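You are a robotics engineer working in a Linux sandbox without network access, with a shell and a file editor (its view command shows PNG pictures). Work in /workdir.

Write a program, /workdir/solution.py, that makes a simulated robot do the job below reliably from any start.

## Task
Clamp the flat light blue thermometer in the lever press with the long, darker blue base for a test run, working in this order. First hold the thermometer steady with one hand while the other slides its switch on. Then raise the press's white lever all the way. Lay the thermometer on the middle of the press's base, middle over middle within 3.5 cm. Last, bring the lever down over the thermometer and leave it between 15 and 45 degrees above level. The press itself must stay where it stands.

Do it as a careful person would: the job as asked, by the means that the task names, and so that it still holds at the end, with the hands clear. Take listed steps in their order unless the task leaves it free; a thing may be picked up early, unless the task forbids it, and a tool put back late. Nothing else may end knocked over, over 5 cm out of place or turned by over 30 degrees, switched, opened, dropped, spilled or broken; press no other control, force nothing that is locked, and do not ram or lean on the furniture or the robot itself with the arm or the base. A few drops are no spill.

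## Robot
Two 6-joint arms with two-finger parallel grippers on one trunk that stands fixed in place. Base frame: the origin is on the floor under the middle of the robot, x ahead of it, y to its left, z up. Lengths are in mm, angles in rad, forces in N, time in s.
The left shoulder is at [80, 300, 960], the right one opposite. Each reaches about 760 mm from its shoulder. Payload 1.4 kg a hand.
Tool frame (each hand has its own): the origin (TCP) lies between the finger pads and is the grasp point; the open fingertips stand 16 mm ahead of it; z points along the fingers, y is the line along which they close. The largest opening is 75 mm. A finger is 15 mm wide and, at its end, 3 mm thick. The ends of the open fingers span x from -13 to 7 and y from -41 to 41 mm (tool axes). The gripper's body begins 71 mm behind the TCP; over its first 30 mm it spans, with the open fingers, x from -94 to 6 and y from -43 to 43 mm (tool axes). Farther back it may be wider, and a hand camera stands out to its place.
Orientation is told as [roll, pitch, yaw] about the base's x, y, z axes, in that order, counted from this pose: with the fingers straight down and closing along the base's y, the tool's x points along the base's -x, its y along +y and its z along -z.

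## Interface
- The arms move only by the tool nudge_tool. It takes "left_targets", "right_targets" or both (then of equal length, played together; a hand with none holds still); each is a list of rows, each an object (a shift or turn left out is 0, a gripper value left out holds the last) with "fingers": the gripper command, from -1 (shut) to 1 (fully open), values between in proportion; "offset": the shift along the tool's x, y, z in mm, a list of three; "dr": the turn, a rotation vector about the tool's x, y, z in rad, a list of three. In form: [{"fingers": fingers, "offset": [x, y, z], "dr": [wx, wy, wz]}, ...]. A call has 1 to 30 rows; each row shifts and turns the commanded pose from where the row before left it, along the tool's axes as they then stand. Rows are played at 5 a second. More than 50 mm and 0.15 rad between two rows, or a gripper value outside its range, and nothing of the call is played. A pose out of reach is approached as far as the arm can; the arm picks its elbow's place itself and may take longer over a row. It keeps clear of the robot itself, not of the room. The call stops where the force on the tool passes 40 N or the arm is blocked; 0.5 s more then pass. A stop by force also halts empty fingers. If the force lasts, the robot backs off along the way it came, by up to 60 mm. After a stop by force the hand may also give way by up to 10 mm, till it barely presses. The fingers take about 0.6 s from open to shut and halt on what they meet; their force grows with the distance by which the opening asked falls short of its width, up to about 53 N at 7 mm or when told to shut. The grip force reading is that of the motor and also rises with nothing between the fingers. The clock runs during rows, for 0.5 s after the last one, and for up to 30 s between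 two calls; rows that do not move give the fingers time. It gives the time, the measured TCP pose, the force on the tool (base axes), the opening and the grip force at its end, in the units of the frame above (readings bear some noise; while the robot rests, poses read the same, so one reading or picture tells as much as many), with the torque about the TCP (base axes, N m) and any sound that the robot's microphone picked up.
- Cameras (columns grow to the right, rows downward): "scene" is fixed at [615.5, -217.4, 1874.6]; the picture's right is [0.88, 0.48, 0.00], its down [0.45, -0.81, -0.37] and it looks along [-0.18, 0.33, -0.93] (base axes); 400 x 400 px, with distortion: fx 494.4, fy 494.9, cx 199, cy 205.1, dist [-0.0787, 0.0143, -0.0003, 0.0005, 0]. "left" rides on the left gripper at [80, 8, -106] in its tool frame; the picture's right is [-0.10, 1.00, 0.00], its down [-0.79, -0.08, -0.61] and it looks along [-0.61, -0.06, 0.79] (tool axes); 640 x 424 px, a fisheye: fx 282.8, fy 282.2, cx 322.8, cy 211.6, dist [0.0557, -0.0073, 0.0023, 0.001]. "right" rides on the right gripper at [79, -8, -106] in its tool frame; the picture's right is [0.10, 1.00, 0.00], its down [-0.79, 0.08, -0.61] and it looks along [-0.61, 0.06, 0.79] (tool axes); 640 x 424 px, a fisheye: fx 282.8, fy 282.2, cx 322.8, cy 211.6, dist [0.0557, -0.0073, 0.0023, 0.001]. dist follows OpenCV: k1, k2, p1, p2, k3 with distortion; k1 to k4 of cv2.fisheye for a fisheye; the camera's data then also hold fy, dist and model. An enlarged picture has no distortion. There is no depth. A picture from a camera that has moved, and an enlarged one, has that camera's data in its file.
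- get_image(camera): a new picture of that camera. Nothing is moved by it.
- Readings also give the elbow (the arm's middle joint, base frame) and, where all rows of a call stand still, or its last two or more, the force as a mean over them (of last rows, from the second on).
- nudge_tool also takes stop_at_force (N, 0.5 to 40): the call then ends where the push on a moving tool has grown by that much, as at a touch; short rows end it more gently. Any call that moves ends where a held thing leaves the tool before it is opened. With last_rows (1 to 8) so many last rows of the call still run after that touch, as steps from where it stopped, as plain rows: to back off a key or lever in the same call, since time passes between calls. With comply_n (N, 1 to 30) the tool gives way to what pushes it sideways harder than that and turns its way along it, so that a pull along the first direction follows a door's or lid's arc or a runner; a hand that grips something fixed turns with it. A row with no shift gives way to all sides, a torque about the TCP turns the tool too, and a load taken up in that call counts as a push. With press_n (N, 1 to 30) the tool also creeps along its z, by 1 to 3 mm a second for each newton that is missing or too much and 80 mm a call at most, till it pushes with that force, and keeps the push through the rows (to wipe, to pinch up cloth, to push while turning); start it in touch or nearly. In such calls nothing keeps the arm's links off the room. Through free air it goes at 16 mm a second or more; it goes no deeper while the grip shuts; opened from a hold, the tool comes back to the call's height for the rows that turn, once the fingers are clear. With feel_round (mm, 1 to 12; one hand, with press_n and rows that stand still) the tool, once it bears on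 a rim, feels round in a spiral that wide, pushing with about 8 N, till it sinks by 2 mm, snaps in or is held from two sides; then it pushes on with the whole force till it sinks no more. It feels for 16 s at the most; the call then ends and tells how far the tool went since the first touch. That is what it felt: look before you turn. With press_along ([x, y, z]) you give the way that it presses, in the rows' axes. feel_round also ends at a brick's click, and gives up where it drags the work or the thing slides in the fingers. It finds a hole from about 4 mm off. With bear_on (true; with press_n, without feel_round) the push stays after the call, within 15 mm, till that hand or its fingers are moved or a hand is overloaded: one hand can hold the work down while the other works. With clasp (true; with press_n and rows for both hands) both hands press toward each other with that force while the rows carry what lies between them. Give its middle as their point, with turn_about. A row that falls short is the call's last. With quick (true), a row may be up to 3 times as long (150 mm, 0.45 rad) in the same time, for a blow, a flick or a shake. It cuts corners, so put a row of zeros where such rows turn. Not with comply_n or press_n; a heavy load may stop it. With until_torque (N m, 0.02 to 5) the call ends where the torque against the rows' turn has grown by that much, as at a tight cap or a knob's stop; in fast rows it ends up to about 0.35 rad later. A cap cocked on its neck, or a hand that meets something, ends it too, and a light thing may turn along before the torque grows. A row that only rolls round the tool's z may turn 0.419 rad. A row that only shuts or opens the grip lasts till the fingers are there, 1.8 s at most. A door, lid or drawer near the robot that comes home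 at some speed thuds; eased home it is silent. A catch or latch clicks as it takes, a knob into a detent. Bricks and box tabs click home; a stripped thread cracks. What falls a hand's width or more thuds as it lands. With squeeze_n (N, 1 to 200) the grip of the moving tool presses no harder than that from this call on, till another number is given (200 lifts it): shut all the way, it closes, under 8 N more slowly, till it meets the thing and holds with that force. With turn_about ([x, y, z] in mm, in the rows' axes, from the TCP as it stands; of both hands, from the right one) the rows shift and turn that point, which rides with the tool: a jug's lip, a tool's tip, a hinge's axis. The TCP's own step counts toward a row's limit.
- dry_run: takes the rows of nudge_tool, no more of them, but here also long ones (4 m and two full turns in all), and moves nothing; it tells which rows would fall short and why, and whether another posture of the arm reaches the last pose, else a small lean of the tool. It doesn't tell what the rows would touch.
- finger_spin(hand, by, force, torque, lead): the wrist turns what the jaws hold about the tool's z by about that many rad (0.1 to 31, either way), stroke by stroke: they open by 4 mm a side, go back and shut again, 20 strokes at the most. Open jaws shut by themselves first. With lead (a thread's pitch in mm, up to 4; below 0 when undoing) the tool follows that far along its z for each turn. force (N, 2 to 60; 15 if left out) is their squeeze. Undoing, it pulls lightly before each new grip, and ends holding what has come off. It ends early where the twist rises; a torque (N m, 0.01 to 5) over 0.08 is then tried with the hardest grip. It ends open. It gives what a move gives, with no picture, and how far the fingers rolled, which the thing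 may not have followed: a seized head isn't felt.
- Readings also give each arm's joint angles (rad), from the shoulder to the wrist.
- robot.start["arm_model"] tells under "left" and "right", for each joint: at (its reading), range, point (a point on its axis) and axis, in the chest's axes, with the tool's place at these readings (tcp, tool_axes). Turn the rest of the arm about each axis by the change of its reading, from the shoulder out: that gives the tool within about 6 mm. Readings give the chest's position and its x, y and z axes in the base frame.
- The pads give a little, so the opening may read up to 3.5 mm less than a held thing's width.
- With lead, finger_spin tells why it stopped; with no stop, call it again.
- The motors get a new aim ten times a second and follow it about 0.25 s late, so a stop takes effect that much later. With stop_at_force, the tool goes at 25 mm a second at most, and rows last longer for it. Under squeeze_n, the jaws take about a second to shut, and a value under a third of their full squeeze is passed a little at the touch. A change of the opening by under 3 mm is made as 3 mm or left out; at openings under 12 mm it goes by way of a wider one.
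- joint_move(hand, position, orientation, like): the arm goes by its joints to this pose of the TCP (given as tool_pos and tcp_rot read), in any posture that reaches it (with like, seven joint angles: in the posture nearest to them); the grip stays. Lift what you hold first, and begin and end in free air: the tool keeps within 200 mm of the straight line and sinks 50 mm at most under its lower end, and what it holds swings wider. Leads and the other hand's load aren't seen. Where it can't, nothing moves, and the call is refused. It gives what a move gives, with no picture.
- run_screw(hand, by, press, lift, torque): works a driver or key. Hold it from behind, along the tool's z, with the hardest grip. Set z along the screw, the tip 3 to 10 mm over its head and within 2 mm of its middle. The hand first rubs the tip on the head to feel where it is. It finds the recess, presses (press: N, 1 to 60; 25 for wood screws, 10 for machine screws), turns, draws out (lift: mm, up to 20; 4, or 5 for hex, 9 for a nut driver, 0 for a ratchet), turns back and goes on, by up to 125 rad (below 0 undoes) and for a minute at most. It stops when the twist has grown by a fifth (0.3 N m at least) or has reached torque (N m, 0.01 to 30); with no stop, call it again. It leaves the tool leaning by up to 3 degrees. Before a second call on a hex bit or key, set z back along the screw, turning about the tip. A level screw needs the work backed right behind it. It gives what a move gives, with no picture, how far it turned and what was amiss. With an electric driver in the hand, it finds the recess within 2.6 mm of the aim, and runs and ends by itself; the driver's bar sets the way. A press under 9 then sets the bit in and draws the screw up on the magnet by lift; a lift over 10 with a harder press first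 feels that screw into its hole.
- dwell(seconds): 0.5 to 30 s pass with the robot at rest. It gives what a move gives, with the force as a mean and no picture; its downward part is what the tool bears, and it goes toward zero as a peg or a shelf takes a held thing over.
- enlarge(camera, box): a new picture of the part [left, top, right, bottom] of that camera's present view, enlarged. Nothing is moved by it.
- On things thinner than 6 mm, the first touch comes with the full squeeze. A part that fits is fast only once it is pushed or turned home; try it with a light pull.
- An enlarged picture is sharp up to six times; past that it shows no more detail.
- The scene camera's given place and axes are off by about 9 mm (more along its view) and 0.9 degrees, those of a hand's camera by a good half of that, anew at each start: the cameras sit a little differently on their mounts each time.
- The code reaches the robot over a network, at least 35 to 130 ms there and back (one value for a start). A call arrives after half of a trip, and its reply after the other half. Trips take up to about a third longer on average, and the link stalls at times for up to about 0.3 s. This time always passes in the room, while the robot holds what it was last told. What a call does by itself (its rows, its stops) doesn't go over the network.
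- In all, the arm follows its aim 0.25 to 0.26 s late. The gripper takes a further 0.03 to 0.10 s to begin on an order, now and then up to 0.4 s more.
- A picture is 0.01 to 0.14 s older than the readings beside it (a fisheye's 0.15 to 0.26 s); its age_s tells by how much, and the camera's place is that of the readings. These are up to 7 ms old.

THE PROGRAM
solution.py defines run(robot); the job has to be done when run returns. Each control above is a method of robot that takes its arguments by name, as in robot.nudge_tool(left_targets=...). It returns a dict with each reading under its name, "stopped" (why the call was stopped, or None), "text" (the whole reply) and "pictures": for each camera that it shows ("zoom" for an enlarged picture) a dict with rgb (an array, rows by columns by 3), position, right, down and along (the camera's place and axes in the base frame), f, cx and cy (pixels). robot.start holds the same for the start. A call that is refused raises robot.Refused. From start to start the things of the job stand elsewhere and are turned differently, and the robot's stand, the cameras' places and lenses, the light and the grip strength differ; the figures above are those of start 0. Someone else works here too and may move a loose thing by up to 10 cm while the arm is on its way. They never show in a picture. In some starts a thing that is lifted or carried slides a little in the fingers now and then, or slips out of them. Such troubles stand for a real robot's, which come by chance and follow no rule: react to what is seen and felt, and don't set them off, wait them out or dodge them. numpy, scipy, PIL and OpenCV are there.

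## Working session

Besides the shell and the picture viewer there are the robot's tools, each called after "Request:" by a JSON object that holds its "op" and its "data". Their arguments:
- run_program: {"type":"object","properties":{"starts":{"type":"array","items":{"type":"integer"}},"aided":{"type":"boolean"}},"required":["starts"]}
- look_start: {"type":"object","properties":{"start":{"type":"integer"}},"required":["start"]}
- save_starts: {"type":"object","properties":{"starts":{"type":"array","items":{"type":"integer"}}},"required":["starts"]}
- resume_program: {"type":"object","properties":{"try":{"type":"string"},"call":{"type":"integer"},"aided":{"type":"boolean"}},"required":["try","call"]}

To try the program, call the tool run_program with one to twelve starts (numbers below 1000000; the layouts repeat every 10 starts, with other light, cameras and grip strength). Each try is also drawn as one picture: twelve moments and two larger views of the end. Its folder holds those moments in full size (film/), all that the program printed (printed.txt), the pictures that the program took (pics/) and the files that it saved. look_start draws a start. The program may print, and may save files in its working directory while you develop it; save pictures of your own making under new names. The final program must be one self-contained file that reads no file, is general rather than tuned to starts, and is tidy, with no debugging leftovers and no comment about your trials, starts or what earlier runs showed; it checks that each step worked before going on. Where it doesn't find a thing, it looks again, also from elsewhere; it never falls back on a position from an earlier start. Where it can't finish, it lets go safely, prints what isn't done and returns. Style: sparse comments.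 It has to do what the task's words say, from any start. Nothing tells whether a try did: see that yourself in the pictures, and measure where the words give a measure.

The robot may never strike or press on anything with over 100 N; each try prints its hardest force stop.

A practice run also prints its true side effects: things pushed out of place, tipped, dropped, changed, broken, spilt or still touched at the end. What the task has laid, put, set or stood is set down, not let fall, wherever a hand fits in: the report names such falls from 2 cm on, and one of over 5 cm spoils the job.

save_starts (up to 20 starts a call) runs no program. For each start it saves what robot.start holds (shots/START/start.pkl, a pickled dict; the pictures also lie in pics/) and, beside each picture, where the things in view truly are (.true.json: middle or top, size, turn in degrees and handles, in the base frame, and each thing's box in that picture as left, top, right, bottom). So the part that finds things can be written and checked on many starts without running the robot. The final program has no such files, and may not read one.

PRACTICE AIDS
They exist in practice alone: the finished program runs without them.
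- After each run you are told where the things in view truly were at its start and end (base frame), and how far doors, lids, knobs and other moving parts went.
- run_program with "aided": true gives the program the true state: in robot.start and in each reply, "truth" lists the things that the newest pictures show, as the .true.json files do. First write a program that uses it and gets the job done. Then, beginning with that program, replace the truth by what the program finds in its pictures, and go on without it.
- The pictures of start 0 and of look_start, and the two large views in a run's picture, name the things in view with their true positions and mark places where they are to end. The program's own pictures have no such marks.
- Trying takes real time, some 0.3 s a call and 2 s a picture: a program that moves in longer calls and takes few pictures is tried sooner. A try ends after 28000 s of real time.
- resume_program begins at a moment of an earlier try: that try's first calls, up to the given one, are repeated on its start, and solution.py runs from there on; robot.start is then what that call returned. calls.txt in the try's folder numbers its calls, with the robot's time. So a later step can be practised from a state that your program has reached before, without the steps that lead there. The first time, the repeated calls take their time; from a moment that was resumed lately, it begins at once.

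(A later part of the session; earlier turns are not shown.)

```bash
cd /workdir && ls runs | tail -5 && grep -v "^  see" runs/038_start31{0,8}/out.txt | grep "DRAW\|grasp\|drawn\|AFTER\|FAILED\|!!" | cut -c1-260; cat dev/x8.py
```

```text
036_start308
036_start309
037_start300
038_start310
038_start318
runs/038_start310/out.txt:  grasp 46.1 |T th 593 -46 891 y-90 t0 sw0.0 pr 572 123 910 y-22 t0 L-0.0
runs/038_start310/out.txt:  grasp 46.1 |T th 495 -161 891 y-150 t0 sw0.0 pr 572 123 910 y-22 t0 L-0.0
runs/038_start310/out.txt:DRAW right (8,-4,21 p26 r18+) [-0.3 -0.9 -0.2] [-60.   0.   0.] |T th 561 -170 891 y-175 t0 sw0.0 pr 572 123 910 y-22 t0 L-0.0
runs/038_start310/out.txt:FAILED the thermometer no longer lies as planned |T th 609 -93 891 y-174 t0 sw0.0 pr 572 123 910 y-22 t0 L-0.0
runs/038_start310/out.txt:DRAW right (9,-7,19 p38 r27+) [-0.5 -0.9 -0.2] [-60.   0.   0.] |T th 609 -93 891 y-174 t0 sw0.0 pr 572 123 910 y-22 t0 L-0.0
runs/038_start310/out.txt:  grasp 48.8 |T th 614 -87 891 y166 t1 sw0.0 pr 572 123 910 y-22 t0 L-0.0
runs/038_start310/out.txt:  drawn 47.0 |T th 553 -86 892 y163 t3 sw0.0 pr 572 123 910 y-22 t0 L-0.0
runs/038_start310/out.txt:  AFTER |T th 552 -86 891 y163 t0 sw0.0 pr 572 123 910 y-22 t0 L-0.0
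runs/038_start310/out.txt:  grasp 46.1 |T th 554 -85 891 y163 t0 sw0.0 pr 572 123 910 y-22 t0 L-0.0
runs/038_start310/out.txt:DRAW right (8,-4,21 p26 r18+) [-0.3 -0.9 -0.2] [-60.   0.   0.] |T th 550 -119 891 y-169 t0 sw0.0 pr 572 123 910 y-22 t0 L-0.0
runs/038_start310/out.txt:  grasp 47.5 |T th 547 -116 891 y178 t0 sw0.0 pr 572 123 910 y-22 t0 L-0.0
runs/038_start310/out.txt:  drawn 46.4 |T th 485 -116 891 y175 t1 sw0.0 pr 572 123 910 y-22 t0 L-0.0
runs/038_start310/out.txt:  AFTER |T th 485 -116 891 y175 t0 sw0.0 pr 572 123 910 y-22 t0 L-0.0
runs/038_start310/out.txt:  grasp 45.7 |T th 488 -115 891 y175 t0 sw0.0 pr 572 123 910 y-22 t0 L-0.0
runs/038_start310/out.txt:DRAW right (42,-6,16 p41 r21+) [-0.5 -0.9 -0. ] [-60.   0.   0.] |T th 570 -187 891 y-178 t0 sw0.0 pr 572 123 910 y-22 t0 L-0.0
runs/038_start310/out.txt:  grasp 47.9 |T th 584 -178 891 y164 t0 sw0.0 pr 572 123 910 y-22 t0 L-0.0
runs/038_start310/out.txt:  drawn 45.2 |T th 531 -178 891 y157 t0 sw0.0 pr 572 123 910 y-22 t0 L-0.0
runs/038_start310/out.txt:  AFTER |T th 531 -178 891 y157 t0 sw0.0 pr 572 123 910 y-22 t0 L-0.0
runs/038_start318/out.txt:  grasp 43.7 |T th 628 -114 891 y-89 t0 sw0.0 pr 609 78 910 y35 t0 L-0.0
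runs/038_start318/out.txt:  grasp 46.0 |T th 546 -259 891 y-150 t0 sw0.0 pr 609 78 910 y35 t0 L-0.0
runs/038_start318/out.txt:DRAW right (8,-4,21 p26 r18+) [-0.3 -0.9 -0.2] [-60.   0.   0.] |T th 583 -164 891 y-175 t0 sw0.0 pr 609 78 910 y35 t0 L-0.0
runs/038_start318/out.txt:  grasp 46.4 |T th 587 -162 892 y170 t1 sw0.0 pr 609 78 910 y35 t0 L-0.0
runs/038_start318/out.txt:  drawn 46.0 |T th 529 -163 892 y169 t2 sw0.0 pr 609 78 910 y35 t0 L-0.0
runs/038_start318/out.txt:  AFTER |T th 529 -163 891 y169 t0 sw0.0 pr 609 78 910 y35 t0 L-0.0
runs/038_start318/out.txt:  grasp 46.0 |T th 530 -163 891 y169 t0 sw0.0 pr 609 78 910 y35 t0 L-0.0
runs/038_start318/out.txt:DRAW right (42,-6,16 p41 r21+) [-0.5 -0.9 -0. ] [-60.   0.   0.] |T th 588 -194 891 y176 t0 sw0.0 pr 609 78 910 y35 t0 L-0.0
runs/038_start318/out.txt:  grasp 44.5 |T th 606 -188 891 y150 t0 sw0.0 pr 609 78 910 y35 t0 L-0.0
runs/038_start318/out.txt:  drawn 44.1 |T th 546 -188 891 y149 t0 sw0.0 pr 609 78 910 y35 t0 L-0.0
runs/038_start318/out.txt:  AFTER |T th 546 -188 891 y149 t0 sw0.0 pr 609 78 910 y35 t0 L-0.0
runs/038_start318/out.txt:  grasp 46.0 |T th 547 -188 891 y149 t0 sw0.0 pr 609 78 910 y35 t0 L-0.0
runs/038_start318/out.txt:DRAW right (8,-4,21 p26 r18+) [-0.3 -0.9 -0.2] [-30. -52.   0.] |T th 566 -117 891 y-170 t0 sw0.0 pr 609 78 910 y35 t0 L-0.0
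runs/038_start318/out.txt:  grasp 46.4 |T th 569 -115 892 y174 t2 sw0.0 pr 609 78 910 y35 t0 L-0.0
runs/038_start318/out.txt:  drawn 45.6 |T th 539 -162 892 y174 t3 sw0.0 pr 609 78 910 y35 t0 L-0.0
runs/038_start318/out.txt:  AFTER |T th 537 -162 891 y174 t0 sw0.0 pr 609 78 910 y35 t0 L-0.0
runs/038_start318/out.txt:  grasp 46.0 |T th 536 -162 891 y174 t0 sw0.0 pr 609 78 910 y35 t0 L-0.0
runs/038_start318/out.txt:DRAW right (42,-6,16 p41 r21+) [-0.5 -0.9 -0. ] [-60.   0.   0.] |T th 585 -185 891 y-179 t0 sw0.0 pr 609 78 910 y35 t0 L-0.0
runs/038_start318/out.txt:  grasp 46.0 |T th 601 -176 891 y161 t0 sw0.0 pr 609 78 910 y35 t0 L-0.0
runs/038_start318/out.txt:  drawn 46.0 |T th 537 -175 891 y160 t1 sw0.0 pr 609 78 910 y35 t0 L-0.0
runs/038_start318/out.txt:  AFTER |T th 538 -175 891 y160 t0 sw0.0 pr 609 78 910 y35 t0 L-0.0


def run(robot):
    global skew_grasps
    job = Job(robot); job.survey(); w = job.world; full = skew_grasps()
    far = (np.abs(full[0][:, 2, 2]) < 0.76) & (np.abs(full[0][:, 0, 1]) > 0.45)
    for k, (x, y, h) in enumerate([(575, -170, -85), (585, -200, -92), (560, -120, -80), (580, -190, -88)]):
        X = shift(x, y, w.top) @ turn(z=rad(h))
        try:
            for _ in range(3):
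                leg = plan_leg(job, X[None], np.zeros(1))
                if not leg: break
                job.move_thermometer(*leg)
                if norm(place(w.thing('thermometer') - X)) < 15: break
            job.locate('thermometer')
            skew_grasps = (lambda: (full[0][far], full[1][far])) if k % 2 else (lambda: full)
            job.draw_near(); say('  AFTER', truth())
        except Failed as f:
            say('FAILED', f, truth()); job.locate('thermometer')
```

```bash
cd /workdir && wc -l src/*.py && cat src/g_job.py
```

```text
  162 src/a_base.py
  136 src/b_shape.py
  315 src/c_see.py
  228 src/d_move.py
  154 src/e_lever.py
  164 src/f_thermo.py
  496 src/g_job.py
 1655 total


# ---------------------------------------------------------------- the job

class Job(Body):
    SIZE = {'press': 150, 'thermometer': 75}

    def __init__(self, robot):
        super().__init__(robot)
        self.effort = self.last_view = self.home = None
        self.slid, self.goes_here = False, 0

    # Finding things

    def middle(self, kind):
        return place(self.world.thing(kind) @ shift(z=11 if kind == 'thermometer' else 25 + 40 * self.world.joint(kind)))

    def look(self, side, kind, radius=None, swing=rad(20)):
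        w, loose = self.world, kind == 'thermometer' or radius is not None
        view = self.view(side, self.middle(kind), self.SIZE[kind])
        needed = 0.52 if kind == 'press' else 0.66 if side == 'scene' else 0.55
        seen = w.see(view, kind, radius or (130 if loose else 15), swing if loose else rad(4), needed)
        if seen and kind == 'thermometer':
            self.last_view = view
        return seen and (kind == 'thermometer' or not loose or w.see_lever(view))

    def inspect(self, side, kind, radius=None, swing=rad(20)):
        """Look at a thing with a hand's camera, from up to three places."""
        towards, lean, spin = grid(rad(np.arange(0, 360, 20)), rad([30, 45, 60]), rad([-90, -45, 0, 45, 90]))
        T = pose(p=self.middle(kind)) @ leaning(towards, lean, spin) @ shift(z=-130)
        q, ok = self.arms[side].solve(T)
        ok &= (self.room(side, q, 75, other=self.balls(OTHER[side])) > 25) & (q[:, 2] > 0.4)
        cost = norm(q - self.q(side)) - 0.01 * (T @ shift(80, 0, -106))[:, 2, 3]
        seen = False
        for _ in range(3):
            if ok.any() and not seen:
                i = np.where(ok, cost, np.inf).argmin()
                self.travel(side, T[i])
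                seen = self.look(side, kind, radius, swing)
                ok &= norm(q - q[i]) > 0.9
        self.park(side)
        return seen

    def places(self, kind):
        """The likeliest places of a thing in a new whole scene picture, then in the first one."""
        w = self.world
        for fresh in (True, False):
            w.x[THING[kind]] = [550, 0, 0, w.x[LEVER]] if kind == 'press' else [550, 0, 0, 0, 0, 0]
            view = self.view('scene') if fresh else self.first_view
            yield from [guess[THING[kind]] for guess in w.search(view, kind, w.x, 400, rad(np.arange(0, 360, 4)))]

    def locate(self, kind):
        """Find a thing from above or, failing that, with the hands' cameras."""
        w, swing = self.world, np.pi if kind == 'thermometer' else rad(20)
        for side in SIDES:
            self.park(side)
        tried = [w.x[THING[kind]]] if w.x[THING[kind]].any() else []
        if tried and self.look('scene', kind, 30, swing):
            return
        for guess in self.places(kind):
            tried.append(guess)
            w.loosen(kind, guess)
            if self.look('scene', kind, 30, swing):
                return
        for guess in tried[:3]:
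            w.loosen(kind, guess)
            for side in SIDES[::1 if guess[1] > 0 else -1]:
                if self.inspect(side, kind, 170, np.pi):
                    return
        w.loosen(kind, tried[0])
        raise Failed(f'the {kind} was not found')

    def survey(self):
        w, pictures = self.world, self.robot.start['pictures']
        for side in SIDES:
            w.see_fingers(View(pictures[side], side, self.arms[side], self.reading(side)), self.gap(side))
            raised = shift(10, 80 if side == 'left' else -80, 150) @ pose(p=place(self.tool(side))) @ leaning(0, rad(25))
            self.rest[side] = self.arms[side].solve(raised)[0]
        self.send({side: [self.arms[side].solve(shift(z=70) @ self.tool(side))[0], self.rest[side]] for side in SIDES})
        for kind in THING:
            self.locate(kind)
        self.bare = w.bare_counter(self.view('scene'))
        for side in SIDES:
            self.inspect(side, 'press', 35, rad(8))
        for kind in THING:
            self.locate(kind)
        self.home = inv(self.overhead()) @ w.thing('press')
        corners = np.vstack([carry(w.thing('press'), vec(*grid([-100, 100], [-40, 40]), 0)),
                             carry(w.thing('thermometer'), vec(*grid([-55, 55], [-22, 22]), 0))])
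        self.front, self.back = corners[:, 0].min(), corners[:, 0].max() + 15
        say('SURVEY', truth())

    def park(self, side):
        if norm(self.q(side) - self.rest[side]) > 0.15:
            self.travel(side, self.arms[side].tool(self.rest[side]), self.gap(side))
        if np.abs(self.aim[side] - self.reading(side)).max() > rad(1):
            self.adrift.add(side)
        self.restate(side)

    def let_go(self, side, gap=None, back=0, up=0):
        """Ease off, open and withdraw."""
        if np.abs(self.led(side) - self.q(side)).max() > rad(2):
            self.send({side: [self.q(side)]}, 0.6)
        self.restate(side)
        if gap:
            self.fingers(side, gap)
        self.line(side, shift(z=up) @ self.tool(side) @ shift(z=-back))

    # The thermometer

    def straddle(self, side, G, gap):
        """Bring the open fingers around the thermometer, looking for it at each stage of the way."""
        w, arm = self.world, self.arms[side]

        def target():
            if np.isinf(reach(self, side, w.thing('thermometer')[None], (G[None], np.zeros(1)), gap, -3)[1]):
                raise Failed('the thermometer no longer lies as planned')
            return w.thing('thermometer') @ G

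        def in_place(T, within):
            seen = self.look(side, 'thermometer')
            miss = inv(T) @ w.thing('thermometer') @ G
            return seen, norm(place(miss)) < within and norm(rotvec(miss)) < rad(within)

        far = shift(z=HOVER) @ target() @ shift(z=-45)
        q, ok = arm.solve(far)
        known = ok and self.room(side, q, gap, other=self.balls(OTHER[side])) > 5
        if known:
            self.travel(side, far, gap)
            known = self.look(side, 'thermometer')
        for _ in range(4):
            T = target()
            self.travel(side, shift(z=HOVER) @ T, gap)
            seen, still = in_place(T, 9)
            if not (seen or known):
                break
            if still:
                T = target()
                self.line(side, shift(z=HOVER / 2) @ T)
                self.line(side, T)
                self.settle(side, T)
                if in_place(T, 5)[1]:
                    say('  straddle', side, place(inv(w.thing('thermometer')) @ self.tool(side)) - place(G), rel(self, side, G))
                    return
                self.let_go(side, up=HOVER)
            known = False
        raise Failed('the thermometer was not where the fingers went')

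    def grasp(self, side, G):
        self.park(OTHER[side])
        self.straddle(side, G, BODY_GAP)
        self.fingers(side, 0, 30)
        say('  grasp', self.gap(side), truth())
        if not 38 < self.gap(side) < 47:
            raise Failed('the grip missed the thermometer')

    def bring(self, side, G, way):
        """Carry the thermometer along a way; tell the grip as it is then seen to be."""
        w = self.world
        carried = self.convey(side, way, THERMOMETER_WEIGHT) and self.gap(side) > 36
        w.put(self.tool(side) @ inv(G), carried)
        if not carried:
            self.fingers(side, 0, 30)
            if self.gap(side) < 36:
                raise Failed('the thermometer slipped out of the fingers')
            self.line(side, w.thing('thermometer') @ G, 0.15)
            raise Failed('the hand was held up with the thermometer')
        if not self.look(side, 'thermometer', 30):
            return G
        T, tool = w.thing('thermometer'), self.tool(side)
        return pose((turn(z=-heading(T)) @ tool)[:3, :3], place(inv(T) @ tool))

    def move_thermometer(self, side, G, goal):
        w, arm = self.world, self.arms[side]
        say('LEG', side, show(G), place(goal), deg(heading(goal)))
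        goal = inv(w.thing('press')) @ goal
        onto_base = goal[2, 3] > BASE_TOP / 2
        try:
            self.grasp(side, G)
            way = carry_way(self, side, G, w.thing('thermometer'), w.thing('press') @ goal)
            if way is None:
                raise Failed('no free way for the thermometer')
            if onto_base:  # stop short of the base and see how low the thermometer hangs
                points = carry(inv(w.thing('press')) @ arm.tool(way) @ inv(G), FOOTPRINT)
                brink = max((np.abs(points[..., :2]) < [135, 75]).all(-1).any(-1).argmax(), 1)
                G = self.bring(side, G, way[:brink])
                self.look(side, 'press')
                sag = w.top + goal[2, 3] + CARRY_HEIGHT + 11 - carry(w.thing('thermometer'), FOOTPRINT)[:, 2].min()
                say('  brink', brink, sag, show(G), truth())
                lifted, ok = arm.solve(shift(z=np.clip(sag - 5, 0, 18)) @ arm.tool(way[brink - 1:]))
                way = lifted if ok.all() else way[brink - 1:]
            G = self.bring(side, G, way)
            say('  hover', self.gap(side), show(G), truth())
            if onto_base:
                self.look('scene', 'press', 30)
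                self.look(side, 'press')
            T = w.thing('press') @ goal @ G
            if norm((place(T) - place(self.tool(side)))[:2]) > 10:
                self.settle(side, shift(z=CARRY_HEIGHT) @ T, 4)
            self.settle(side, shift(z=9) @ T)
            self.line(side, shift(z=-2) @ T, 0.15)
            w.put(w.thing('press') @ goal, True)
        finally:
            self.let_go(side, BODY_GAP, up=HOVER)
        if not self.look(side, 'thermometer'):
            self.locate('thermometer')
        say('  down', place(inv(w.thing('press') @ goal) @ w.thing('thermometer')), truth())

    def draw_near(self):
        """Slide the thermometer out of a place where no hand can take it squarely."""
        w, (side, G, way) = self.world, plan_draw(self)
        say('DRAW', side, show(G), G[:3, 1], way, truth())
        self.park(OTHER[side])
        try:
            self.straddle(side, G, 75)
            self.fingers(side, 0, 20)
            say('  grasp', self.gap(side), truth())
            if self.gap(side) < 38:
                raise Failed('the grip missed the thermometer')
            self.line(side, pose(p=way + 3 * EZ) @ self.tool(side), 0.25)
            w.put(pose(p=way) @ w.thing('thermometer'))
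            say('  drawn', self.gap(side), truth())
        finally:
            self.let_go(side, 75, up=HOVER)
        self.locate('thermometer')

    def slide_switch(self, holder, H, P):
        """One hand holds the far end; the other pinches the switch toward the body's side."""
        w, side = self.world, OTHER[holder]
        say('SWITCH', holder, show(H), show(P))
        try:
            self.grasp(holder, H)
            try:
                self.straddle(side, P, PINCH_GAP)
                self.fingers(side, 0, 3)
                say('  touch', self.gap(side), truth())
                along = pose(p=-0.4 * SWITCH_WAY * w.thing('thermometer')[:3, 1]) @ self.tool(side)
                for force in (24, 36, 50):
                    self.send({side: [self.arms[side].solve(along)[0]]}, gaps={side: 0}, rest=9, squeeze_n=force)
                    say('  pinch', force, self.gap(side), truth(self, side))
                    if self.gap(side) < 29.5:
                        break
                self.slid = self.gap(side) < 33
            finally:
                self.let_go(side, PINCH_GAP, up=HOVER)
            self.park(side)
        finally:
            self.let_go(holder, BODY_GAP, up=HOVER)
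        self.locate('thermometer')
        say('  display', w.display_contrast(self.last_view), truth())

    def is_on(self):
        if self.slid and self.world.display_contrast(self.last_view) > 0.25:
            self.world.switch = SWITCH_WAY
        return self.world.switch > 0

    def switch_on(self):
        leg, grips = plan_switch(self, 2 * self.goes_here)
        self.goes_here = 0 if leg else self.goes_here + 1
        if leg:
            self.move_thermometer(*leg)
        elif grips:
            self.slide_switch(*grips)
        else:
            self.draw_near()

    def is_laid(self, within=26):
        T = inv(self.world.thing('press')) @ self.world.thing('thermometer')
        return norm(place(T @ shift(z=11))[:2]) < within and abs(T[2, 3] - BASE_TOP - 2) < 9 and T[2, 2] > np.cos(rad(14))

    def lay(self):
        leg = plan_leg(self, *beds(self))
        if leg:
            self.move_thermometer(*leg)
        else:
            self.draw_near()
        for kind in THING:
            self.locate(kind)

    # The lever

    def approach(self, side, local, gap, free_standing=False):
        """Bring the hand to a pose on the press, looking as it comes nearer."""
        w, arm, seen = self.world, self.arms[side], False
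        for back in (65, 30):
            T = w.thing('press') @ local @ shift(z=-back)
            q, ok = arm.solve(T)
            if back == 30 or ok and self.room(side, q, gap, other=self.balls(OTHER[side])) > 0:
                self.travel(side, T, gap)
                seen |= self.look(side, 'press')
        say('  approach', side, seen)
        if free_standing and not seen:
            raise Failed('the holding hand did not see the press')
        T = w.thing('press') @ local
        if not (self.line(side, T) and self.settle(side, T)):
            say('  miss', place(inv(w.thing('press')) @ self.tool(side)) - place(local), deg(self.led(side) - self.q(side)))
            raise Failed(f'the {side} hand did not get to the press')

    def push(self, side, q, force, at):
        return q + (1 + FLEX) * self.arms[side].wind_up(q, force, at)

    def tip(self, side):
        T = self.tool(side)
        return carry(T, fingertip(T)[None])[0]

    def hold_down(self, side, H, weight):
        """Rest the shut fingers on the base and bear on it."""
        self.approach(side, shift(z=3) @ H, 0, True)
        self.line(side, shift(z=-8) @ self.tool(side), 0.2)
        touch = self.tip(side)
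        bears = self.send({side: [self.push(side, self.q(side), -weight * EZ, touch)]}, 0.6)
        say('  hold', carry(inv(self.world.thing('press')), np.array([touch, self.tip(side)])).ravel(), self.state[side + '_ft_force'], truth())
        if not bears or self.tip(side)[2] < self.world.top + 6 or norm(self.tip(side) - touch) > 14:
            raise Failed('the holding hand found no footing on the base')

    def footing(self, side):
        """Where on the base the holding hand's camera sees its fingers."""
        w = self.world
        known = w.x.copy(), w.P.copy()
        w.P[THING['press'], THING['press']] += np.square([7, 7, 0.04, 0.08])
        self.look(side, 'press')
        seat = carry(inv(w.thing('press')), self.tip(side)[None])[0]
        w.x, w.P = known
        return seat

    def lead_lever(self, plan):
        """Take the gripped lever round in small steps, with the force it needs and the holding hand's answer."""
        w, holder, lifter, sign = self.world, plan.holder, OTHER[plan.holder], plan.style.sign
        press, angle = w.thing('press'), w.joint('press')
        axes, arm, efforts = press[:3, :3], self.arms[lifter], np.arange(0, 29, 0.25)
        G = inv(press @ lever_frame(angle)) @ self.tool(lifter)
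        held, spot, watched = self.q(holder), self.tip(holder), sign > 0 and plan.friction > 0.3
        seat = self.footing(holder) if watched else carry(inv(press), spot[None])[0]
        effort, lead, stuck, extra = max((self.effort or 0) - 6, 2), rad(1.5), 0, 5
        try:
            for _ in range(120):
                ahead = angle + sign * lead
                point, force = lever_load(ahead, plan.style)
                q, now = arm.solve(press @ lever_frame(np.array([ahead, angle])) @ G)[0]
                wound = efforts[:, None] * (self.push(lifter, q, axes @ force, carry(press, point[None])[0]) - q)
                pulls = q + wound + arm.drag(q, wound) * np.clip((q - now) / rad(0.4), -1, 1)
                braces = self.push(holder, held, answer(efforts[:, None] * force, plan.weight, plan.friction) @ axes.T, spot)
                allowed = (strain(arm, now, pulls - now) < 1.05) & (efforts * norm(force) < MOST_FORCE)
                allowed &= apart(coarse(arm, pulls, 20), coarse(self.arms[holder], braces, 0)) > -6
                near_stop = sign > 0 and angle > LEVER_UP - rad(6)
                if near_stop:
                    allowed &= efforts < (self.effort or 15) + extra
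                most = efforts[np.logical_and.accumulate(allowed)].max(initial=0)
                effort = min(effort, most)
                if not self.send({holder: [braces[round(4 * effort)]], lifter: [pulls[round(4 * effort)]]}, 0.2):
                    raise Failed('the arms were stopped at the lever')
                drift = (self.tip(holder) - spot) @ axes
                p = carry(inv(press), place(self.tool(lifter))[None])[0] - drift * [sign * drift[0] > 0, 1, 0] - HINGE
                was, angle = angle, np.arctan2(p[2], -p[0]) - np.arctan2(G[2, 3], -G[0, 3])
                w.x[LEVER] = angle
                astray = carry(inv(lever_frame(angle)), (p + HINGE)[None])[0] - place(G)
                gain = deg(sign * (angle - was))
                # To the arms, a sliding press feels like a turning lever.
                safe = stands(point, 1.3 * effort * force, seat, answer(1.3 * effort * force, plan.weight, plan.friction))
                slip = (seat - self.footing(holder))[0] if watched and angle > rad(35) and gain > 0.5 and not safe else 0
                say(step(self, lifter, effort, most, angle, astray, drift, press, G, [slip]))
                if norm(drift[:2]) > 8 or abs(drift[2]) > 7 or norm(astray) > 15 or 9 < slip < 21 or self.gap(lifter) < 8:
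                    raise Failed('the press or the grip gave way')
                stuck = stuck + 1 if gain < 0.5 else 0
                if gain > 1.5:
                    self.effort, extra = effort, 1.5
                elif stuck and effort > (self.effort or 12) and not near_stop:
                    self.effort = effort
                if sign * (plan.end - angle) < rad(1.5 if plan.end < LEVER_UP - 0.01 else -1.5):
                    return
                if stuck > (1 if near_stop else 3) and effort >= most:
                    if near_stop:
                        return
                    raise Failed('the lever did not give')
                # Whatever gives way, a soft arm follows it far: so the force grows slowly.
                notch = min(2, 12 / norm(place(arm.tool(q + wound[4]) - arm.tool(q))))
                effort = max(effort + notch * (1 if stuck else np.clip((deg(lead) - gain - 0.5) / 2, -1, 0.75)), 0)
                lead = rad(np.clip(min(gain + 1.2, deg(sign * (plan.end - angle))), 1.5, 2.5 if slip > 3 else 4))
        finally:
            say(flush())
            self.send({holder: [self.push(holder, self.q(holder), -0.5 * plan.weight * EZ, spot)], lifter: [self.q(lifter)]}, 0.5)

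    def withdraw(self, side, gap, up):
        """Let go of the press and back off as far as there is room."""
        arm, backs = self.arms[side], np.arange(65, 30, -10)
        q, ok = arm.solve(shift(z=up) @ self.tool(side) @ shift(z=-backs))
        ok &= self.room(side, q, gap or 0, other=self.balls(OTHER[side])) > -5
        self.let_go(side, gap, backs[ok].max(initial=35), up)

    def put_back(self):
        """If the press has slid, drag it back with fingers that bear on its base."""
        w = self.world
        centre, way = carry(self.overhead() @ self.home - w.thing('press'), vec([0, -60], 0, 0)) * [1, 1, 0]
        if not (norm(centre) > 11 and 9 < norm(way) < 60):
            return
        style = Style(-np.sign(dot(way, w.thing('press')[:3, 0])), 0, [-66, -54])
        options = [(min(weight, 20) - tight - 0.1 * abs(H[1, 3]), min(weight, 20), side, H) for side in SIDES
                   for H, _, weight, friction, _, tight in zip(*holds(self, side, [w.joint('press')], style)) if friction > 0.3]
        if not options:
            return
        _, weight, side, H = max(options, key=lambda option: option[0])
        say('PUT BACK', way, side, weight, truth())
        try:
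            self.hold_down(side, H, weight)
            T, start, along, gone, pull = self.tool(side), self.tip(side), unit(way), 0, 0.25
            while pull < 0.6 and gone < min(norm(way), 24) - 4:
                q = self.arms[side].solve(pose(p=(gone + 3) * along) @ T)[0]
                if not self.send({side: [self.push(side, q, weight * (pull * along - EZ), start + gone * along)]}, 0.3):
                    break
                gone, before = dot(self.tip(side) - start, along), gone
                pull += 0.003 if gone > before + 1.5 else 0.03
                say('  drag', pull, gone, truth())
        finally:
            self.withdraw(side, None, 8)
        self.locate('press')
        self.look('scene', 'thermometer', 30)
        say('  BACK', place(self.overhead() @ self.home) - place(w.thing('press')), truth())

    def stroke(self, goal):
        w = self.world
        for side in SIDES:
            self.park(side)
        self.put_back()
        plan = plan_stroke(self, w.joint('press'), goal, 20 if self.effort is None else self.effort + 6)
        lifter = OTHER[plan.holder]
        say('STROKE', deg(w.joint('press')), plan_stroke.info, 'gz', plan.grip[:3, 2], 'hz', plan.hold[:3, 2])
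        try:
            self.hold_down(plan.holder, plan.hold, plan.weight)
            try:
                self.approach(lifter, lever_frame(w.joint('press')) @ plan.grip, LEVER_GAP)
                self.fingers(lifter, 0, (18 + 12 * abs(plan.grip[1, 1])) / np.cos(plan.style.slant))
                say('  grip', self.gap(lifter), truth())
                if not 9 < self.gap(lifter) < 27:
                    raise Failed('the grip missed the lever')
                self.lead_lever(plan)
            finally:
                self.withdraw(lifter, LEVER_GAP, 0)
                w.P[THING['press'], THING['press']] += np.square([5, 5, 0.05, 0.06])
                self.look(plan.holder, 'press')
                self.park(lifter)
        finally:
            self.withdraw(plan.holder, None, 8)
        self.locate('press')
        self.look('scene', 'thermometer', 30)
        say('  END', deg(w.joint('press')), truth())

    def is_raised(self):
        return self.world.joint('press') > LEVER_UP - rad(2.5)

    def is_lowered(self):
        return rad(21) < self.world.joint('press') < rad(40)

    # The whole

    def until(self, done, attempt, tries=12):
        """Work at a step till it is seen to be done; after a failure, find both things anew."""
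        trouble, lost = 'it made no headway', False
        for left in range(tries, -1, -1):
            try:
                for kind in THING if lost else ():
                    self.locate(kind)
                lost = False
                if done():
                    self.setbacks = 0
                    return
                if left:
                    attempt()
            except (Failed, self.robot.Refused) as failure:
                trouble, lost = failure, True
                say('FAILED', failure, truth())
                self.setbacks += 1
        raise Failed(trouble)


def run(robot):
    job = Job(robot)
    steps = [('switching the thermometer on', job.is_on, job.switch_on),
             ('raising the lever', job.is_raised, lambda: job.stroke(LEVER_UP)),
             ('laying the thermometer on the base', job.is_laid, job.lay),
             ('lowering the lever', job.is_lowered, lambda: job.stroke(rad(32)))]
    to_do = steps[:]
    try:
        job.survey()
        for _ in range(2):
            while to_do:
                job.until(*to_do[0][1:])
                to_do.pop(0)
            to_do = steps[1:]
            job.locate('thermometer')
            if job.is_laid(33):
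                say('FINAL', truth())
                return
        raise Failed('the thermometer has left the middle of the base')
    except (Failed, robot.Refused) as failure:
        print(f"Not done: {', '.join(name for name, _, _ in to_do)} ({failure}).")
    say('FINAL', truth())
```

```bash
cd /workdir && python dev/final.py && cp final.py solution.py && python -m py_compile solution.py && wc solution.py && grep -n "say(\|truth\|\.info\|open(\|print(" solution.py; sed -n 1,420p solution.py
```

```text
1625 lines; longest [(128, 742), (128, 918), (128, 1536), (129, 921), (130, 565), (130, 667), (130, 923), (130, 1519)]
 1625 10192 81823 solution.py
1625:        print(f"Not done: {', '.join(name for name, _, _ in to_do)} ({failure}).")
"""Switch the thermometer on and clamp it in the lever press."""
import re
from collections import namedtuple
from contextlib import suppress

import cv2
import numpy as np
from scipy.spatial.transform import Rotation

SIDES = ('left', 'right')
OTHER = {'left': 'right', 'right': 'left'}
EZ = np.array([0.0, 0.0, 1.0])
DOWN = np.diag([-1.0, 1.0, -1.0])
rad, deg, inv = np.radians, np.degrees, np.linalg.inv


class Failed(Exception):
    pass


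# ---------------------------------------------------------------- geometry

def norm(v):
    return np.linalg.norm(v, axis=-1)


def unit(v):
    return v / np.maximum(norm(v), 1e-9)[..., None]


def dot(a, b):
    return (a * b).sum(-1)


def vec(*parts):
    return np.stack(np.broadcast_arrays(*parts), -1).astype(float)


def wrap(a):
    return (a + np.pi) % (2 * np.pi) - np.pi


def grid(*axes):
    return [g.ravel() for g in np.meshgrid(*axes, indexing='ij')]


def pose(R=np.eye(3), p=(0, 0, 0)):
    p = np.asarray(p, float)
    T = np.zeros(np.broadcast_shapes(R.shape[:-2], p.shape[:-1]) + (4, 4))
    T[..., :3, :3], T[..., :3, 3], T[..., 3, 3] = R, p, 1
    return T


def rot(w):
    w = np.array(w, float)
    return Rotation.from_rotvec(w.reshape(-1, 3)).as_matrix().reshape(w.shape + (3,))


def rotvec(T):
    return Rotation.from_matrix(T[..., :3, :3].reshape(-1, 3, 3)).as_rotvec().reshape(T.shape[:-2] + (3,))


def shift(x=0, y=0, z=0):
    return pose(p=vec(x, y, z))


def turn(x=0, y=0, z=0):
    return pose(rot(vec(x, y, z)))


def place(T):
    return T[..., :3, 3]


def heading(T):
    return np.arctan2(T[..., 1, 0], T[..., 0, 0])


def carry(T, points):
    return points @ np.swapaxes(T[..., :3, :3], -1, -2) + T[..., None, :3, 3]


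def leaning(towards, lean, spin=0):
    return turn(z=towards) @ turn(y=-lean) @ pose(DOWN) @ turn(z=spin)


# ---------------------------------------------------------------- arms

STIFFNESS = np.array([80, 80, 80, 10, 10, 10.0])
SLACK = rad([0.2, 0.1, 0.2, 0.28, 0.27, 0.3])  # lag by friction with no load
HEFT = np.array([0, 29, 21, 7, 7, 7])  # the weight that each joint carries, as if it hung from the hand
FLEX = np.array([0.1, 0.095, 0.1, 0.05, 0.05, 0.06])  # unread bend for each unit of lag


class Arm:
    """Closed-form kinematics; angles are yaw, three pitches, wrist tilt and spin."""

    def __init__(self, start, side):
        model, used = start['arm_model'][side], [0, 1, 3, 4, 5, 6]
        chest = pose(np.array(start['chest axes']).T, start['chest position'])
        pts = carry(chest, np.array(model['point'])[used])
        axes = unit(np.array(model['axis'])[used] @ chest[:3, :3].T)
        tool = chest @ pose(Rotation.from_matrix(np.array(model['tool_axes']).T).as_matrix(), model['tcp'])
        wrist = pts[4] + axes[4] * dot(pts[5] - pts[4], axes[4])
        self.base = np.r_[pts[0, :2], pts[1, 2]]
        self.lengths = norm(np.diff([self.base, pts[1], pts[2], pts[3], wrist], axis=0))
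        self.wrist = carry(inv(tool), wrist[None])[0]
        self.low, self.high = np.full(6, -9.0), np.full(6, 9.0)
        q = self.solve(tool)[0]
        sign = np.sign(dot(self.chain(q)[2], axes))
        span = np.array(model['range'])[used] - np.array(model['at'])[used, None]
        self.low, self.high = np.sort(q[:, None] + sign[:, None] * span).T

    def chain(self, q):
        """Tool pose, joint points and joint axes."""
        c, s = np.cos(q), np.sin(q)
        out, n = vec(c[..., 0], s[..., 0], 0), vec(-s[..., 0], c[..., 0], 0)
        pts = [self.base + 0 * out, self.base + self.lengths[0] * out]
        for length, a in zip(self.lengths[1:], np.moveaxis(np.cumsum(q[..., 1:4], -1), -1, 0)):
            link = np.sin(a)[..., None] * out + np.cos(a)[..., None] * EZ
            pts.append(pts[-1] + length * link)
        tilt = np.cross(n, link)
        z = c[..., 4:5] * link - s[..., 4:5] * n
        x = c[..., 5:] * tilt + s[..., 5:] * np.cross(z, tilt)
        R = np.stack([x, np.cross(z, x), z], -1)
        return (pose(R, pts[-1] - R @ self.wrist), np.stack(pts + pts[-1:], -2),
                np.stack([EZ + 0 * n, n, n, n, tilt, z], -2))

    def tool(self, q):
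        return self.chain(q)[0]

    def solve(self, T):
        """Joint angles for tool poses, and whether they are within reach."""
        r0, upper, fore, last = self.lengths
        x, z = T[..., :3, 0], T[..., :3, 2]
        w = place(T) + T[..., :3, :3] @ self.wrist - self.base
        yaw = np.arctan2(w[..., 1], w[..., 0])
        out, n = vec(np.cos(yaw), np.sin(yaw), 0), vec(-np.sin(yaw), np.cos(yaw), 0)
        link = unit(z - n * dot(z, n)[..., None])
        tilt = np.cross(n, link)
        v = w - last * link - r0 * out
        bend = (dot(v, v) - upper ** 2 - fore ** 2) / (2 * upper * fore)
        elbow = np.arccos(np.clip(bend, -1, 1))
        shoulder = np.arctan2(dot(v, out), v[..., 2]) - np.arctan2(fore * np.sin(elbow), upper + fore * np.cos(elbow))
        q = vec(yaw, shoulder, elbow, wrap(np.arctan2(dot(link, out), link[..., 2]) - shoulder - elbow),
                -np.arcsin(np.clip(dot(z, n), -1, 1)), np.arctan2(dot(x, np.cross(z, tilt)), dot(x, tilt)))
        return q, (np.abs(bend) < 1) & (self.room(q) > 0.06)

    def room(self, q):
        return np.minimum(q - self.low, self.high - q).min(-1)

    def limited(self, q):
        return np.clip(q, self.low + 0.02, self.high - 0.02)

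    def wind_up(self, q, force, at):
        """How far the soft joints must be led to exert a force at a point."""
        _, pts, axes = self.chain(q)
        return dot(np.cross(axes, at[..., None, :] - pts), force[..., None, :]) / 1000 / STIFFNESS

    def drag(self, q, lead=0):
        """How far friction lets the joints lag; it grows with their load."""
        return SLACK + 0.08 * np.abs(HEFT * self.wind_up(q, EZ, place(self.tool(q) @ shift(z=-110))) + lead)


# ---------------------------------------------------------------- shapes

# Balls (x, y, z, radius) in the tool frame; a finger's y counts from its pad.
FINGER = np.array([
    (3, 2, 13, 3), (-4, 2, 13, 3), (-10, 2, 12, 3), (2, 3, 4, 4), (-8, 3, 4, 4), (-17, 3, 4, 4),
    (1, 4, -8, 5), (-12, 4, -8, 5), (-25, 4, -8, 5), (-1, 6, -21, 7), (-17, 6, -21, 7), (-33, 6, -21, 7),
    (-3, 9, -36, 10), (-22, 9, -36, 10), (-42, 9, -36, 10),
    (-6, 12, -55, 13), (-30, 12, -55, 13), (-54, 12, -55, 13), (-78, 12, -60, 13)], float)
PALM = np.array([(x, y, -82, 18) for x in (-11, -44, -77) for y in (-28, 0, 28)]
                + [(-44, 0, -112, 36), (-44, 0, -150, 38)], float)
CAMERA = np.array([(15, 0, -118, 12), (45, 0, -118, 12), (84, 0, -112, 24)], float)
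# Balls on the arm: link, share of its length, height over it, radius.
LINKS = [(3, 1, 67, 40), (3, 0.5, 30, 36), (3, 0, 0, 42), (2, 0.8, 12, 36), (2, 0.6, 23, 36), (2, 0.4, 35, 36),
         (2, 0.2, 46, 38), (2, 0, 15, 50)]
PADS = np.r_[:12, 19:31]
HAND = 2 * len(FINGER) + len(PALM)
COARSE = np.r_[1, 10, 13, 16, 20, 29, 32, 35, 38:47:2, 47:60]


def hand_balls(gap):
    finger = FINGER + [0, gap / 2, 0, 0]
    return np.vstack([finger, finger * [1, -1, 1, 1], PALM, CAMERA])


ALLOWANCE = np.r_[np.minimum(0.07 * norm(hand_balls(0)[:, :3] - [0, 0, 13]), 14), [14] * len(LINKS)]


def arm_balls(arm, q, gap):
    T, pts, axes = arm.chain(q)
    hand, (j, share, height, radii) = hand_balls(gap), map(np.array, zip(*LINKS))
    link = pts[..., j + 1, :] - pts[..., j, :]
    links = pts[..., j, :] + share[:, None] * link + height[:, None] * np.cross(unit(link), axes[..., j, :])
    return np.concatenate([carry(T, hand[:, :3]), links], -2), np.r_[hand[:, 3], radii]


# Both things have their origin under their middle. The press's x points to its hinge,
# the thermometer's x away from its switch, which slides along -y.
HINGE = np.array([85, 0, 50.0])
BASE_TOP, LEVER_UP, SWITCH_WAY = 14, rad(80), 13


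def lever_frame(angle):
    return shift(*HINGE) @ turn(y=angle)


def parts(kind, joint):
    """Rounded boxes: colour, whether it moves, middle, half sizes, edge radius."""
    if kind == 'press':
        rows = [('blue', 0, (0, 0, 7), (100, 40, 7), 6),
                ('blue', 0, (84.2, 18.2, 35), (13.8, 3.7, 25), 2),
                ('blue', 0, (84.2, -18.2, 35), (13.8, 3.7, 25), 2),
                ('white', 1, (-87.5, 0, 0), (97.5, 11.1, 6.5), 4.8),
                (None, 1, (-50, 0, -20), (12, 12, 14), 2)]
        rows += [(None, 0, (35 + 20 * x, 20 * y, 17), (18 - 14.5 * abs(x), 18 - 14.5 * abs(y), 3), 0)
                 for x, y in ((1, 0), (-1, 0), (0, 1), (0, -1))]
    else:
        rows = [('blue', 0, (0, 0, 11), (55, 22, 11), 9.4),
                ('dark', 0, (-35, 0, 22.3), (8, 13, 0), 0),
                ('dark', 0, (5.2, 0, 22.3), (10.1, 18.1, 0), 0),
                (None, 0, (-35, 6.5 - joint, 27), (7, 5.8, 5), 2)]
    return [(colour, moves, (lever_frame(joint) if moves else np.eye(4)) @ shift(*middle), np.array(half, float), r)
            for colour, moves, middle, half, r in rows]


def distance(boxes, T, points):
    """Signed distance from points to the nearest of the boxes of a thing at T."""
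    best = np.inf
    for _, _, B, half, r in boxes:
        d = np.abs(carry(inv(T @ B), points)) - (half - r)
        best = np.minimum(best, norm(np.maximum(d, 0)) + np.minimum(d.max(-1), 0) - r)
    return best


def ray_entry(box, eye, points):
    local = carry(inv(box[2]), np.vstack([eye, points]))
    d = local[1:] - local[0] + 1e-9
    a, b = (-box[3] - 1 - local[0]) / d, (box[3] + 1 - local[0]) / d
    enter, leave = np.minimum(a, b).max(1), np.maximum(a, b).min(1)
    return np.where(np.maximum(enter, 0) < leave, enter, np.inf)


def box_edges(half, r, eye, spacing):
    """Rows of point, outward normal and tangent on the outline of a rounded box."""
    inner, rows = half - r, []
    for a in np.flatnonzero(inner >= 2):
        b = [k for k in range(3) if k != a]
        n = max(2, int(2 * inner[a] / (spacing if r else spacing / 2)))
        along = ((np.arange(n) + 0.5) / n * 2 - 1) * (inner[a] - (0 if r else 1.5))
        for corner in np.array([(1, 1), (1, -1), (-1, 1), (-1, -1)]):
            if r:
                d = eye[b] - inner[b] * corner
                angles = np.arctan2(d[1], d[0]) + np.array([1, -1]) * np.arccos(min(1, r / norm(d)))
                normals = [m for m in vec(np.cos(angles), np.sin(angles)) if (m * corner >= 0).all()]
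            else:
                normals = [np.array([corner[0], 0.0])] if corner[1] > 0 else []
            for m in normals:
                block = np.zeros((n, 3, 3))
                block[:, 0, a], block[:, 2, a] = along, 1
                block[:, 0, b], block[:, 1, b] = inner[b] * corner + r * m, m
                rows.append(block)
    return np.concatenate(rows) if rows else np.zeros((0, 3, 3))


def outline(kind, joint, eye, spacing=4.0):
    """The edges that show from eye, with their colours and whether they are on the lever."""
    boxes = parts(kind, joint)
    edges, colours, moving = [], [], []
    for i, (colour, moves, B, half, r) in enumerate(boxes):
        if colour is None:
            continue
        e = box_edges(half, r, carry(inv(B), eye[None])[0], spacing) @ B[:3, :3].T
        e[:, 0] += place(B)
        sight = unit(eye - e[:, 0])
        e = e[(np.abs(dot(e[:, 2], sight)) < 0.96) & ((sight[:, 2] > 0.17) | (r > 0))]
        for j, other in enumerate(boxes):
            if j != i and other[3][2] > 0 and (r or j):
                entry = ray_entry(other, eye, e[:, 0])
                e = e[np.isinf(entry) if other[0] in (colour, None) else entry > 1]
        edges.append(e)
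        colours += [colour] * len(e)
        moving += [moves] * len(e)
    return np.concatenate(edges), np.array(colours), np.array(moving, bool)


def finger_outline(gap):
    line = np.array([(-44, 2.1, -27), (-34, 1.7, -13), (-25, 1.8, 0), (-12, 0, 14), (-4, 0, 16), (5.9, 0, 16),
                     (5.9, 2.9, 16), (6, 4.3, 8), (6, 5.8, 0), (6, 7.4, -10), (6, 11.5, -20), (6, 15.7, -30),
                     (6, 19.9, -40), (6, 23.1, -48)]) + [0, gap / 2, 0]
    step = np.diff(line, axis=0)
    points = np.vstack([line[:-1] + t * step for t in (0.17, 0.5, 0.83)])
    tangents = np.tile(unit(step), (3, 1))
    one = np.stack([points, np.cross(tangents, points - [80, 0, -106]), tangents], 1)
    one[:, 1] = unit(one[:, 1])
    return np.concatenate([one, one * [1, -1, 1]])


# ---------------------------------------------------------------- seeing

class View:
    """A picture, with the arm's joint angles if it is a hand camera's."""

    def __init__(self, picture, side='scene', arm=None, q=None):
        self.side, self.q = side, q
        axes = np.column_stack([picture['right'], picture['down'], picture['along']])
        self.given = pose(Rotation.from_matrix(axes).as_matrix(), picture['position'])
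        self.mount = None if arm is None else inv(arm.tool(q)) @ self.given
        self.focal = np.array([picture['f'], picture.get('fy') or picture['f']])
        self.centre = np.array([picture['cx'], picture['cy']])
        self.dist, self.fisheye = picture.get('dist'), picture.get('model') == 'fisheye'
        rgb = np.asarray(picture['rgb'], np.float32) + 10
        blue, light = np.log(rgb[..., 2] / rgb[..., 0]), np.log(rgb.mean(2))
        self.maps = {'blue': blue, 'white': light - blue, 'dark': -0.5 * light,
                     'green': np.log(rgb[..., 1] / rgb[..., 0])}
        rows, cols = np.indices(blue.shape)
        self.clear = np.pad(np.full_like(blue, 1000)[2:-2, 2:-2], 2)  # how far the view is free of the robot
        if self.fisheye:
            self.clear[np.hypot(cols - self.centre[0], rows - self.centre[1]) > 320] = 0

    def pixels(self, points):
        k, xy, z = self.dist, points[..., :2], points[..., 2]
        if self.fisheye:
            r = np.maximum(norm(xy), 1e-9)
            t = np.minimum(np.arctan2(r, z), 1.5)
            scale = t * np.polyval([*k[3::-1], 1], t * t) / r
        else:
            scale = 1 / np.maximum(z, 1)
            if k is not None:
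                scale = scale * np.polyval([k[1], k[0], 1], np.minimum(dot(xy, xy) * scale ** 2, 1))
        return xy * scale[..., None] * self.focal + self.centre

    def at(self, image, uv):
        lookup = uv.astype(np.float32).reshape(len(uv), -1, 2)
        return cv2.remap(image, lookup, None, cv2.INTER_LINEAR).reshape(uv.shape[:-1])

    def shows(self, uv, depth=990):
        return self.at(self.clear, uv) > depth

    def hide(self, centres, radii):
        for c, r in zip(centres, radii):
            if c[2] > r / 2:
                u, v = self.pixels(c)
                size = self.focal[0] * np.arcsin(min(1, r / norm(c)))
                ball = cv2.circle(self.clear.copy(), (int(u), int(v)), int(1.1 * size + 2), min(norm(c), 500), -1)
                self.clear = np.minimum(self.clear, ball)

    def find_edges(self, M, edges, colours, shaded, reach):
        """For each model edge point the strongest edge across it, within reach pixels; any contrast will do if shaded."""
        uv, out, along = (self.pixels(carry(M, edges[:, 0] + 0.1 * d)) for d in (0, edges[:, 1], edges[:, 2]))
        n = unit((along - uv)[:, ::-1] * [1, -1])
        n *= np.sign(dot(out - uv, n))[:, None]
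        steps = np.arange(-reach - 3, reach + 3.01, 0.5)
        lines = uv[:, None] + steps[:, None] * n[:, None]
        profiles = {c: cv2.GaussianBlur(self.at(self.maps[c], lines), (0, 1), 1.6) for c in ('blue', 'white', 'dark')}
        drops = {c: (p[:, :-4] - p[:, 4:])[:, 4:-4] for c, p in profiles.items()}
        drop, steps = sum((colours == c)[:, None] * d for c, d in drops.items()), steps[6:-6]
        drop = np.where(shaded[:, None], 2.5 * np.hypot(drops['blue'], drops['dark']), drop)
        j = (drop * np.exp(-0.5 * (steps / (1.2 * reach)) ** 2))[:, 1:-1].argmax(1) + 1
        a, b, c = (drop[np.arange(len(j)), j + d] for d in (-1, 0, 1))
        found = uv + (steps[j] + 0.5 * np.clip(0.5 * (a - c) / np.minimum(a - 2 * b + c, -1e-6), -1, 1))[:, None] * n
        depth = np.where(shaded, np.minimum(norm(carry(M, edges[:, 0])) + 25, 990), 990)
        shown = self.shows(uv, depth)
        return found, n, shown & self.shows(found, depth) & (b > 0.09) & (b >= a) & (b >= c), shown


# What is estimated: the errors of the arms and cameras, the counter's height and the two things.
JOINTS = {'left': np.r_[0:6], 'right': np.r_[12:18]}
MOUNT = {'left': np.r_[6:12], 'right': np.r_[18:24], 'scene': np.r_[24:30]}
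TOP, LEVER = 30, 34
THING = {'press': np.r_[31:35], 'thermometer': np.r_[35:41]}
ARM_DOUBT = np.r_[rad([0.6, 1.2, 1.5, 3, 2, 2]), [0.007] * 3, 4.5, 3, 5.5]
ARM_DRIFT = rad([0.1, 0.2, 0.25, 0.4, 0.3, 0.3])
MAP = np.meshgrid(np.arange(200, 850, 5), np.arange(-550, 550, 5), indexing='ij')
FOOTPRINT = vec(*grid([-46, -23, 0, 23, 46], [-13, 13]), 11)  # the thermometer as balls of radius 11
MARKS = np.array([[(bx, y, 22), (ox, y, 22)] for bx, ox in ((-17, -35), (-17, 5), (25, 5), (-48, -35))
                  for y in (-9, 0, 9)] + [[(25, 0, 22), (42, 0, 22)]], float)


class World:
    """Kalman filter fed by fitting the things' outlines to pictures."""

    def __init__(self, arms, top):
        self.arms, self.switch, self.postures = arms, 0, {}
        self.x = np.zeros(41)
        self.x[TOP] = top
        self.P = np.diag(np.r_[ARM_DOUBT, ARM_DOUBT, [0.011] * 3, 7, 7, 12, 40, np.ones(10)] ** 2)

    @property
    def top(self):
        return self.x[TOP]

    def joint(self, kind):
        return np.clip(self.x[LEVER], 0, LEVER_UP) if kind == 'press' else self.switch

    def thing(self, kind, x=None):
        x = self.x if x is None else x
        v = np.moveaxis(x[..., THING[kind]], -1, 0)
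        T = shift(v[0], v[1], x[..., TOP]) @ turn(z=v[2])
        return T if kind == 'press' else T @ shift(z=v[3]) @ turn(v[4], v[5])

    def camera(self, view, x=None):
        x = self.x if x is None else x
        e = x[..., MOUNT[view.side]]
        mount = view.given if view.side == 'scene' else view.mount
        T = pose(rot(e[..., :3]) @ mount[:3, :3], place(mount) + e[..., 3:])
        return T if view.side == 'scene' else self.arms[view.side].tool(view.q + x[..., JOINTS[view.side]]) @ T

    def doubt(self, index, spread, value=None):
        """Forget what was known of these numbers."""
        self.P[index, :] = self.P[:, index] = 0
        self.P[index, index] = np.square(spread)
        if value is not None:
            self.x[index] = value

    def put(self, T, loose=False):
        """Expect the thermometer near T, lying flat unless loose."""
        tilt = rotvec(turn(z=-heading(T)) @ T)[:2]
```

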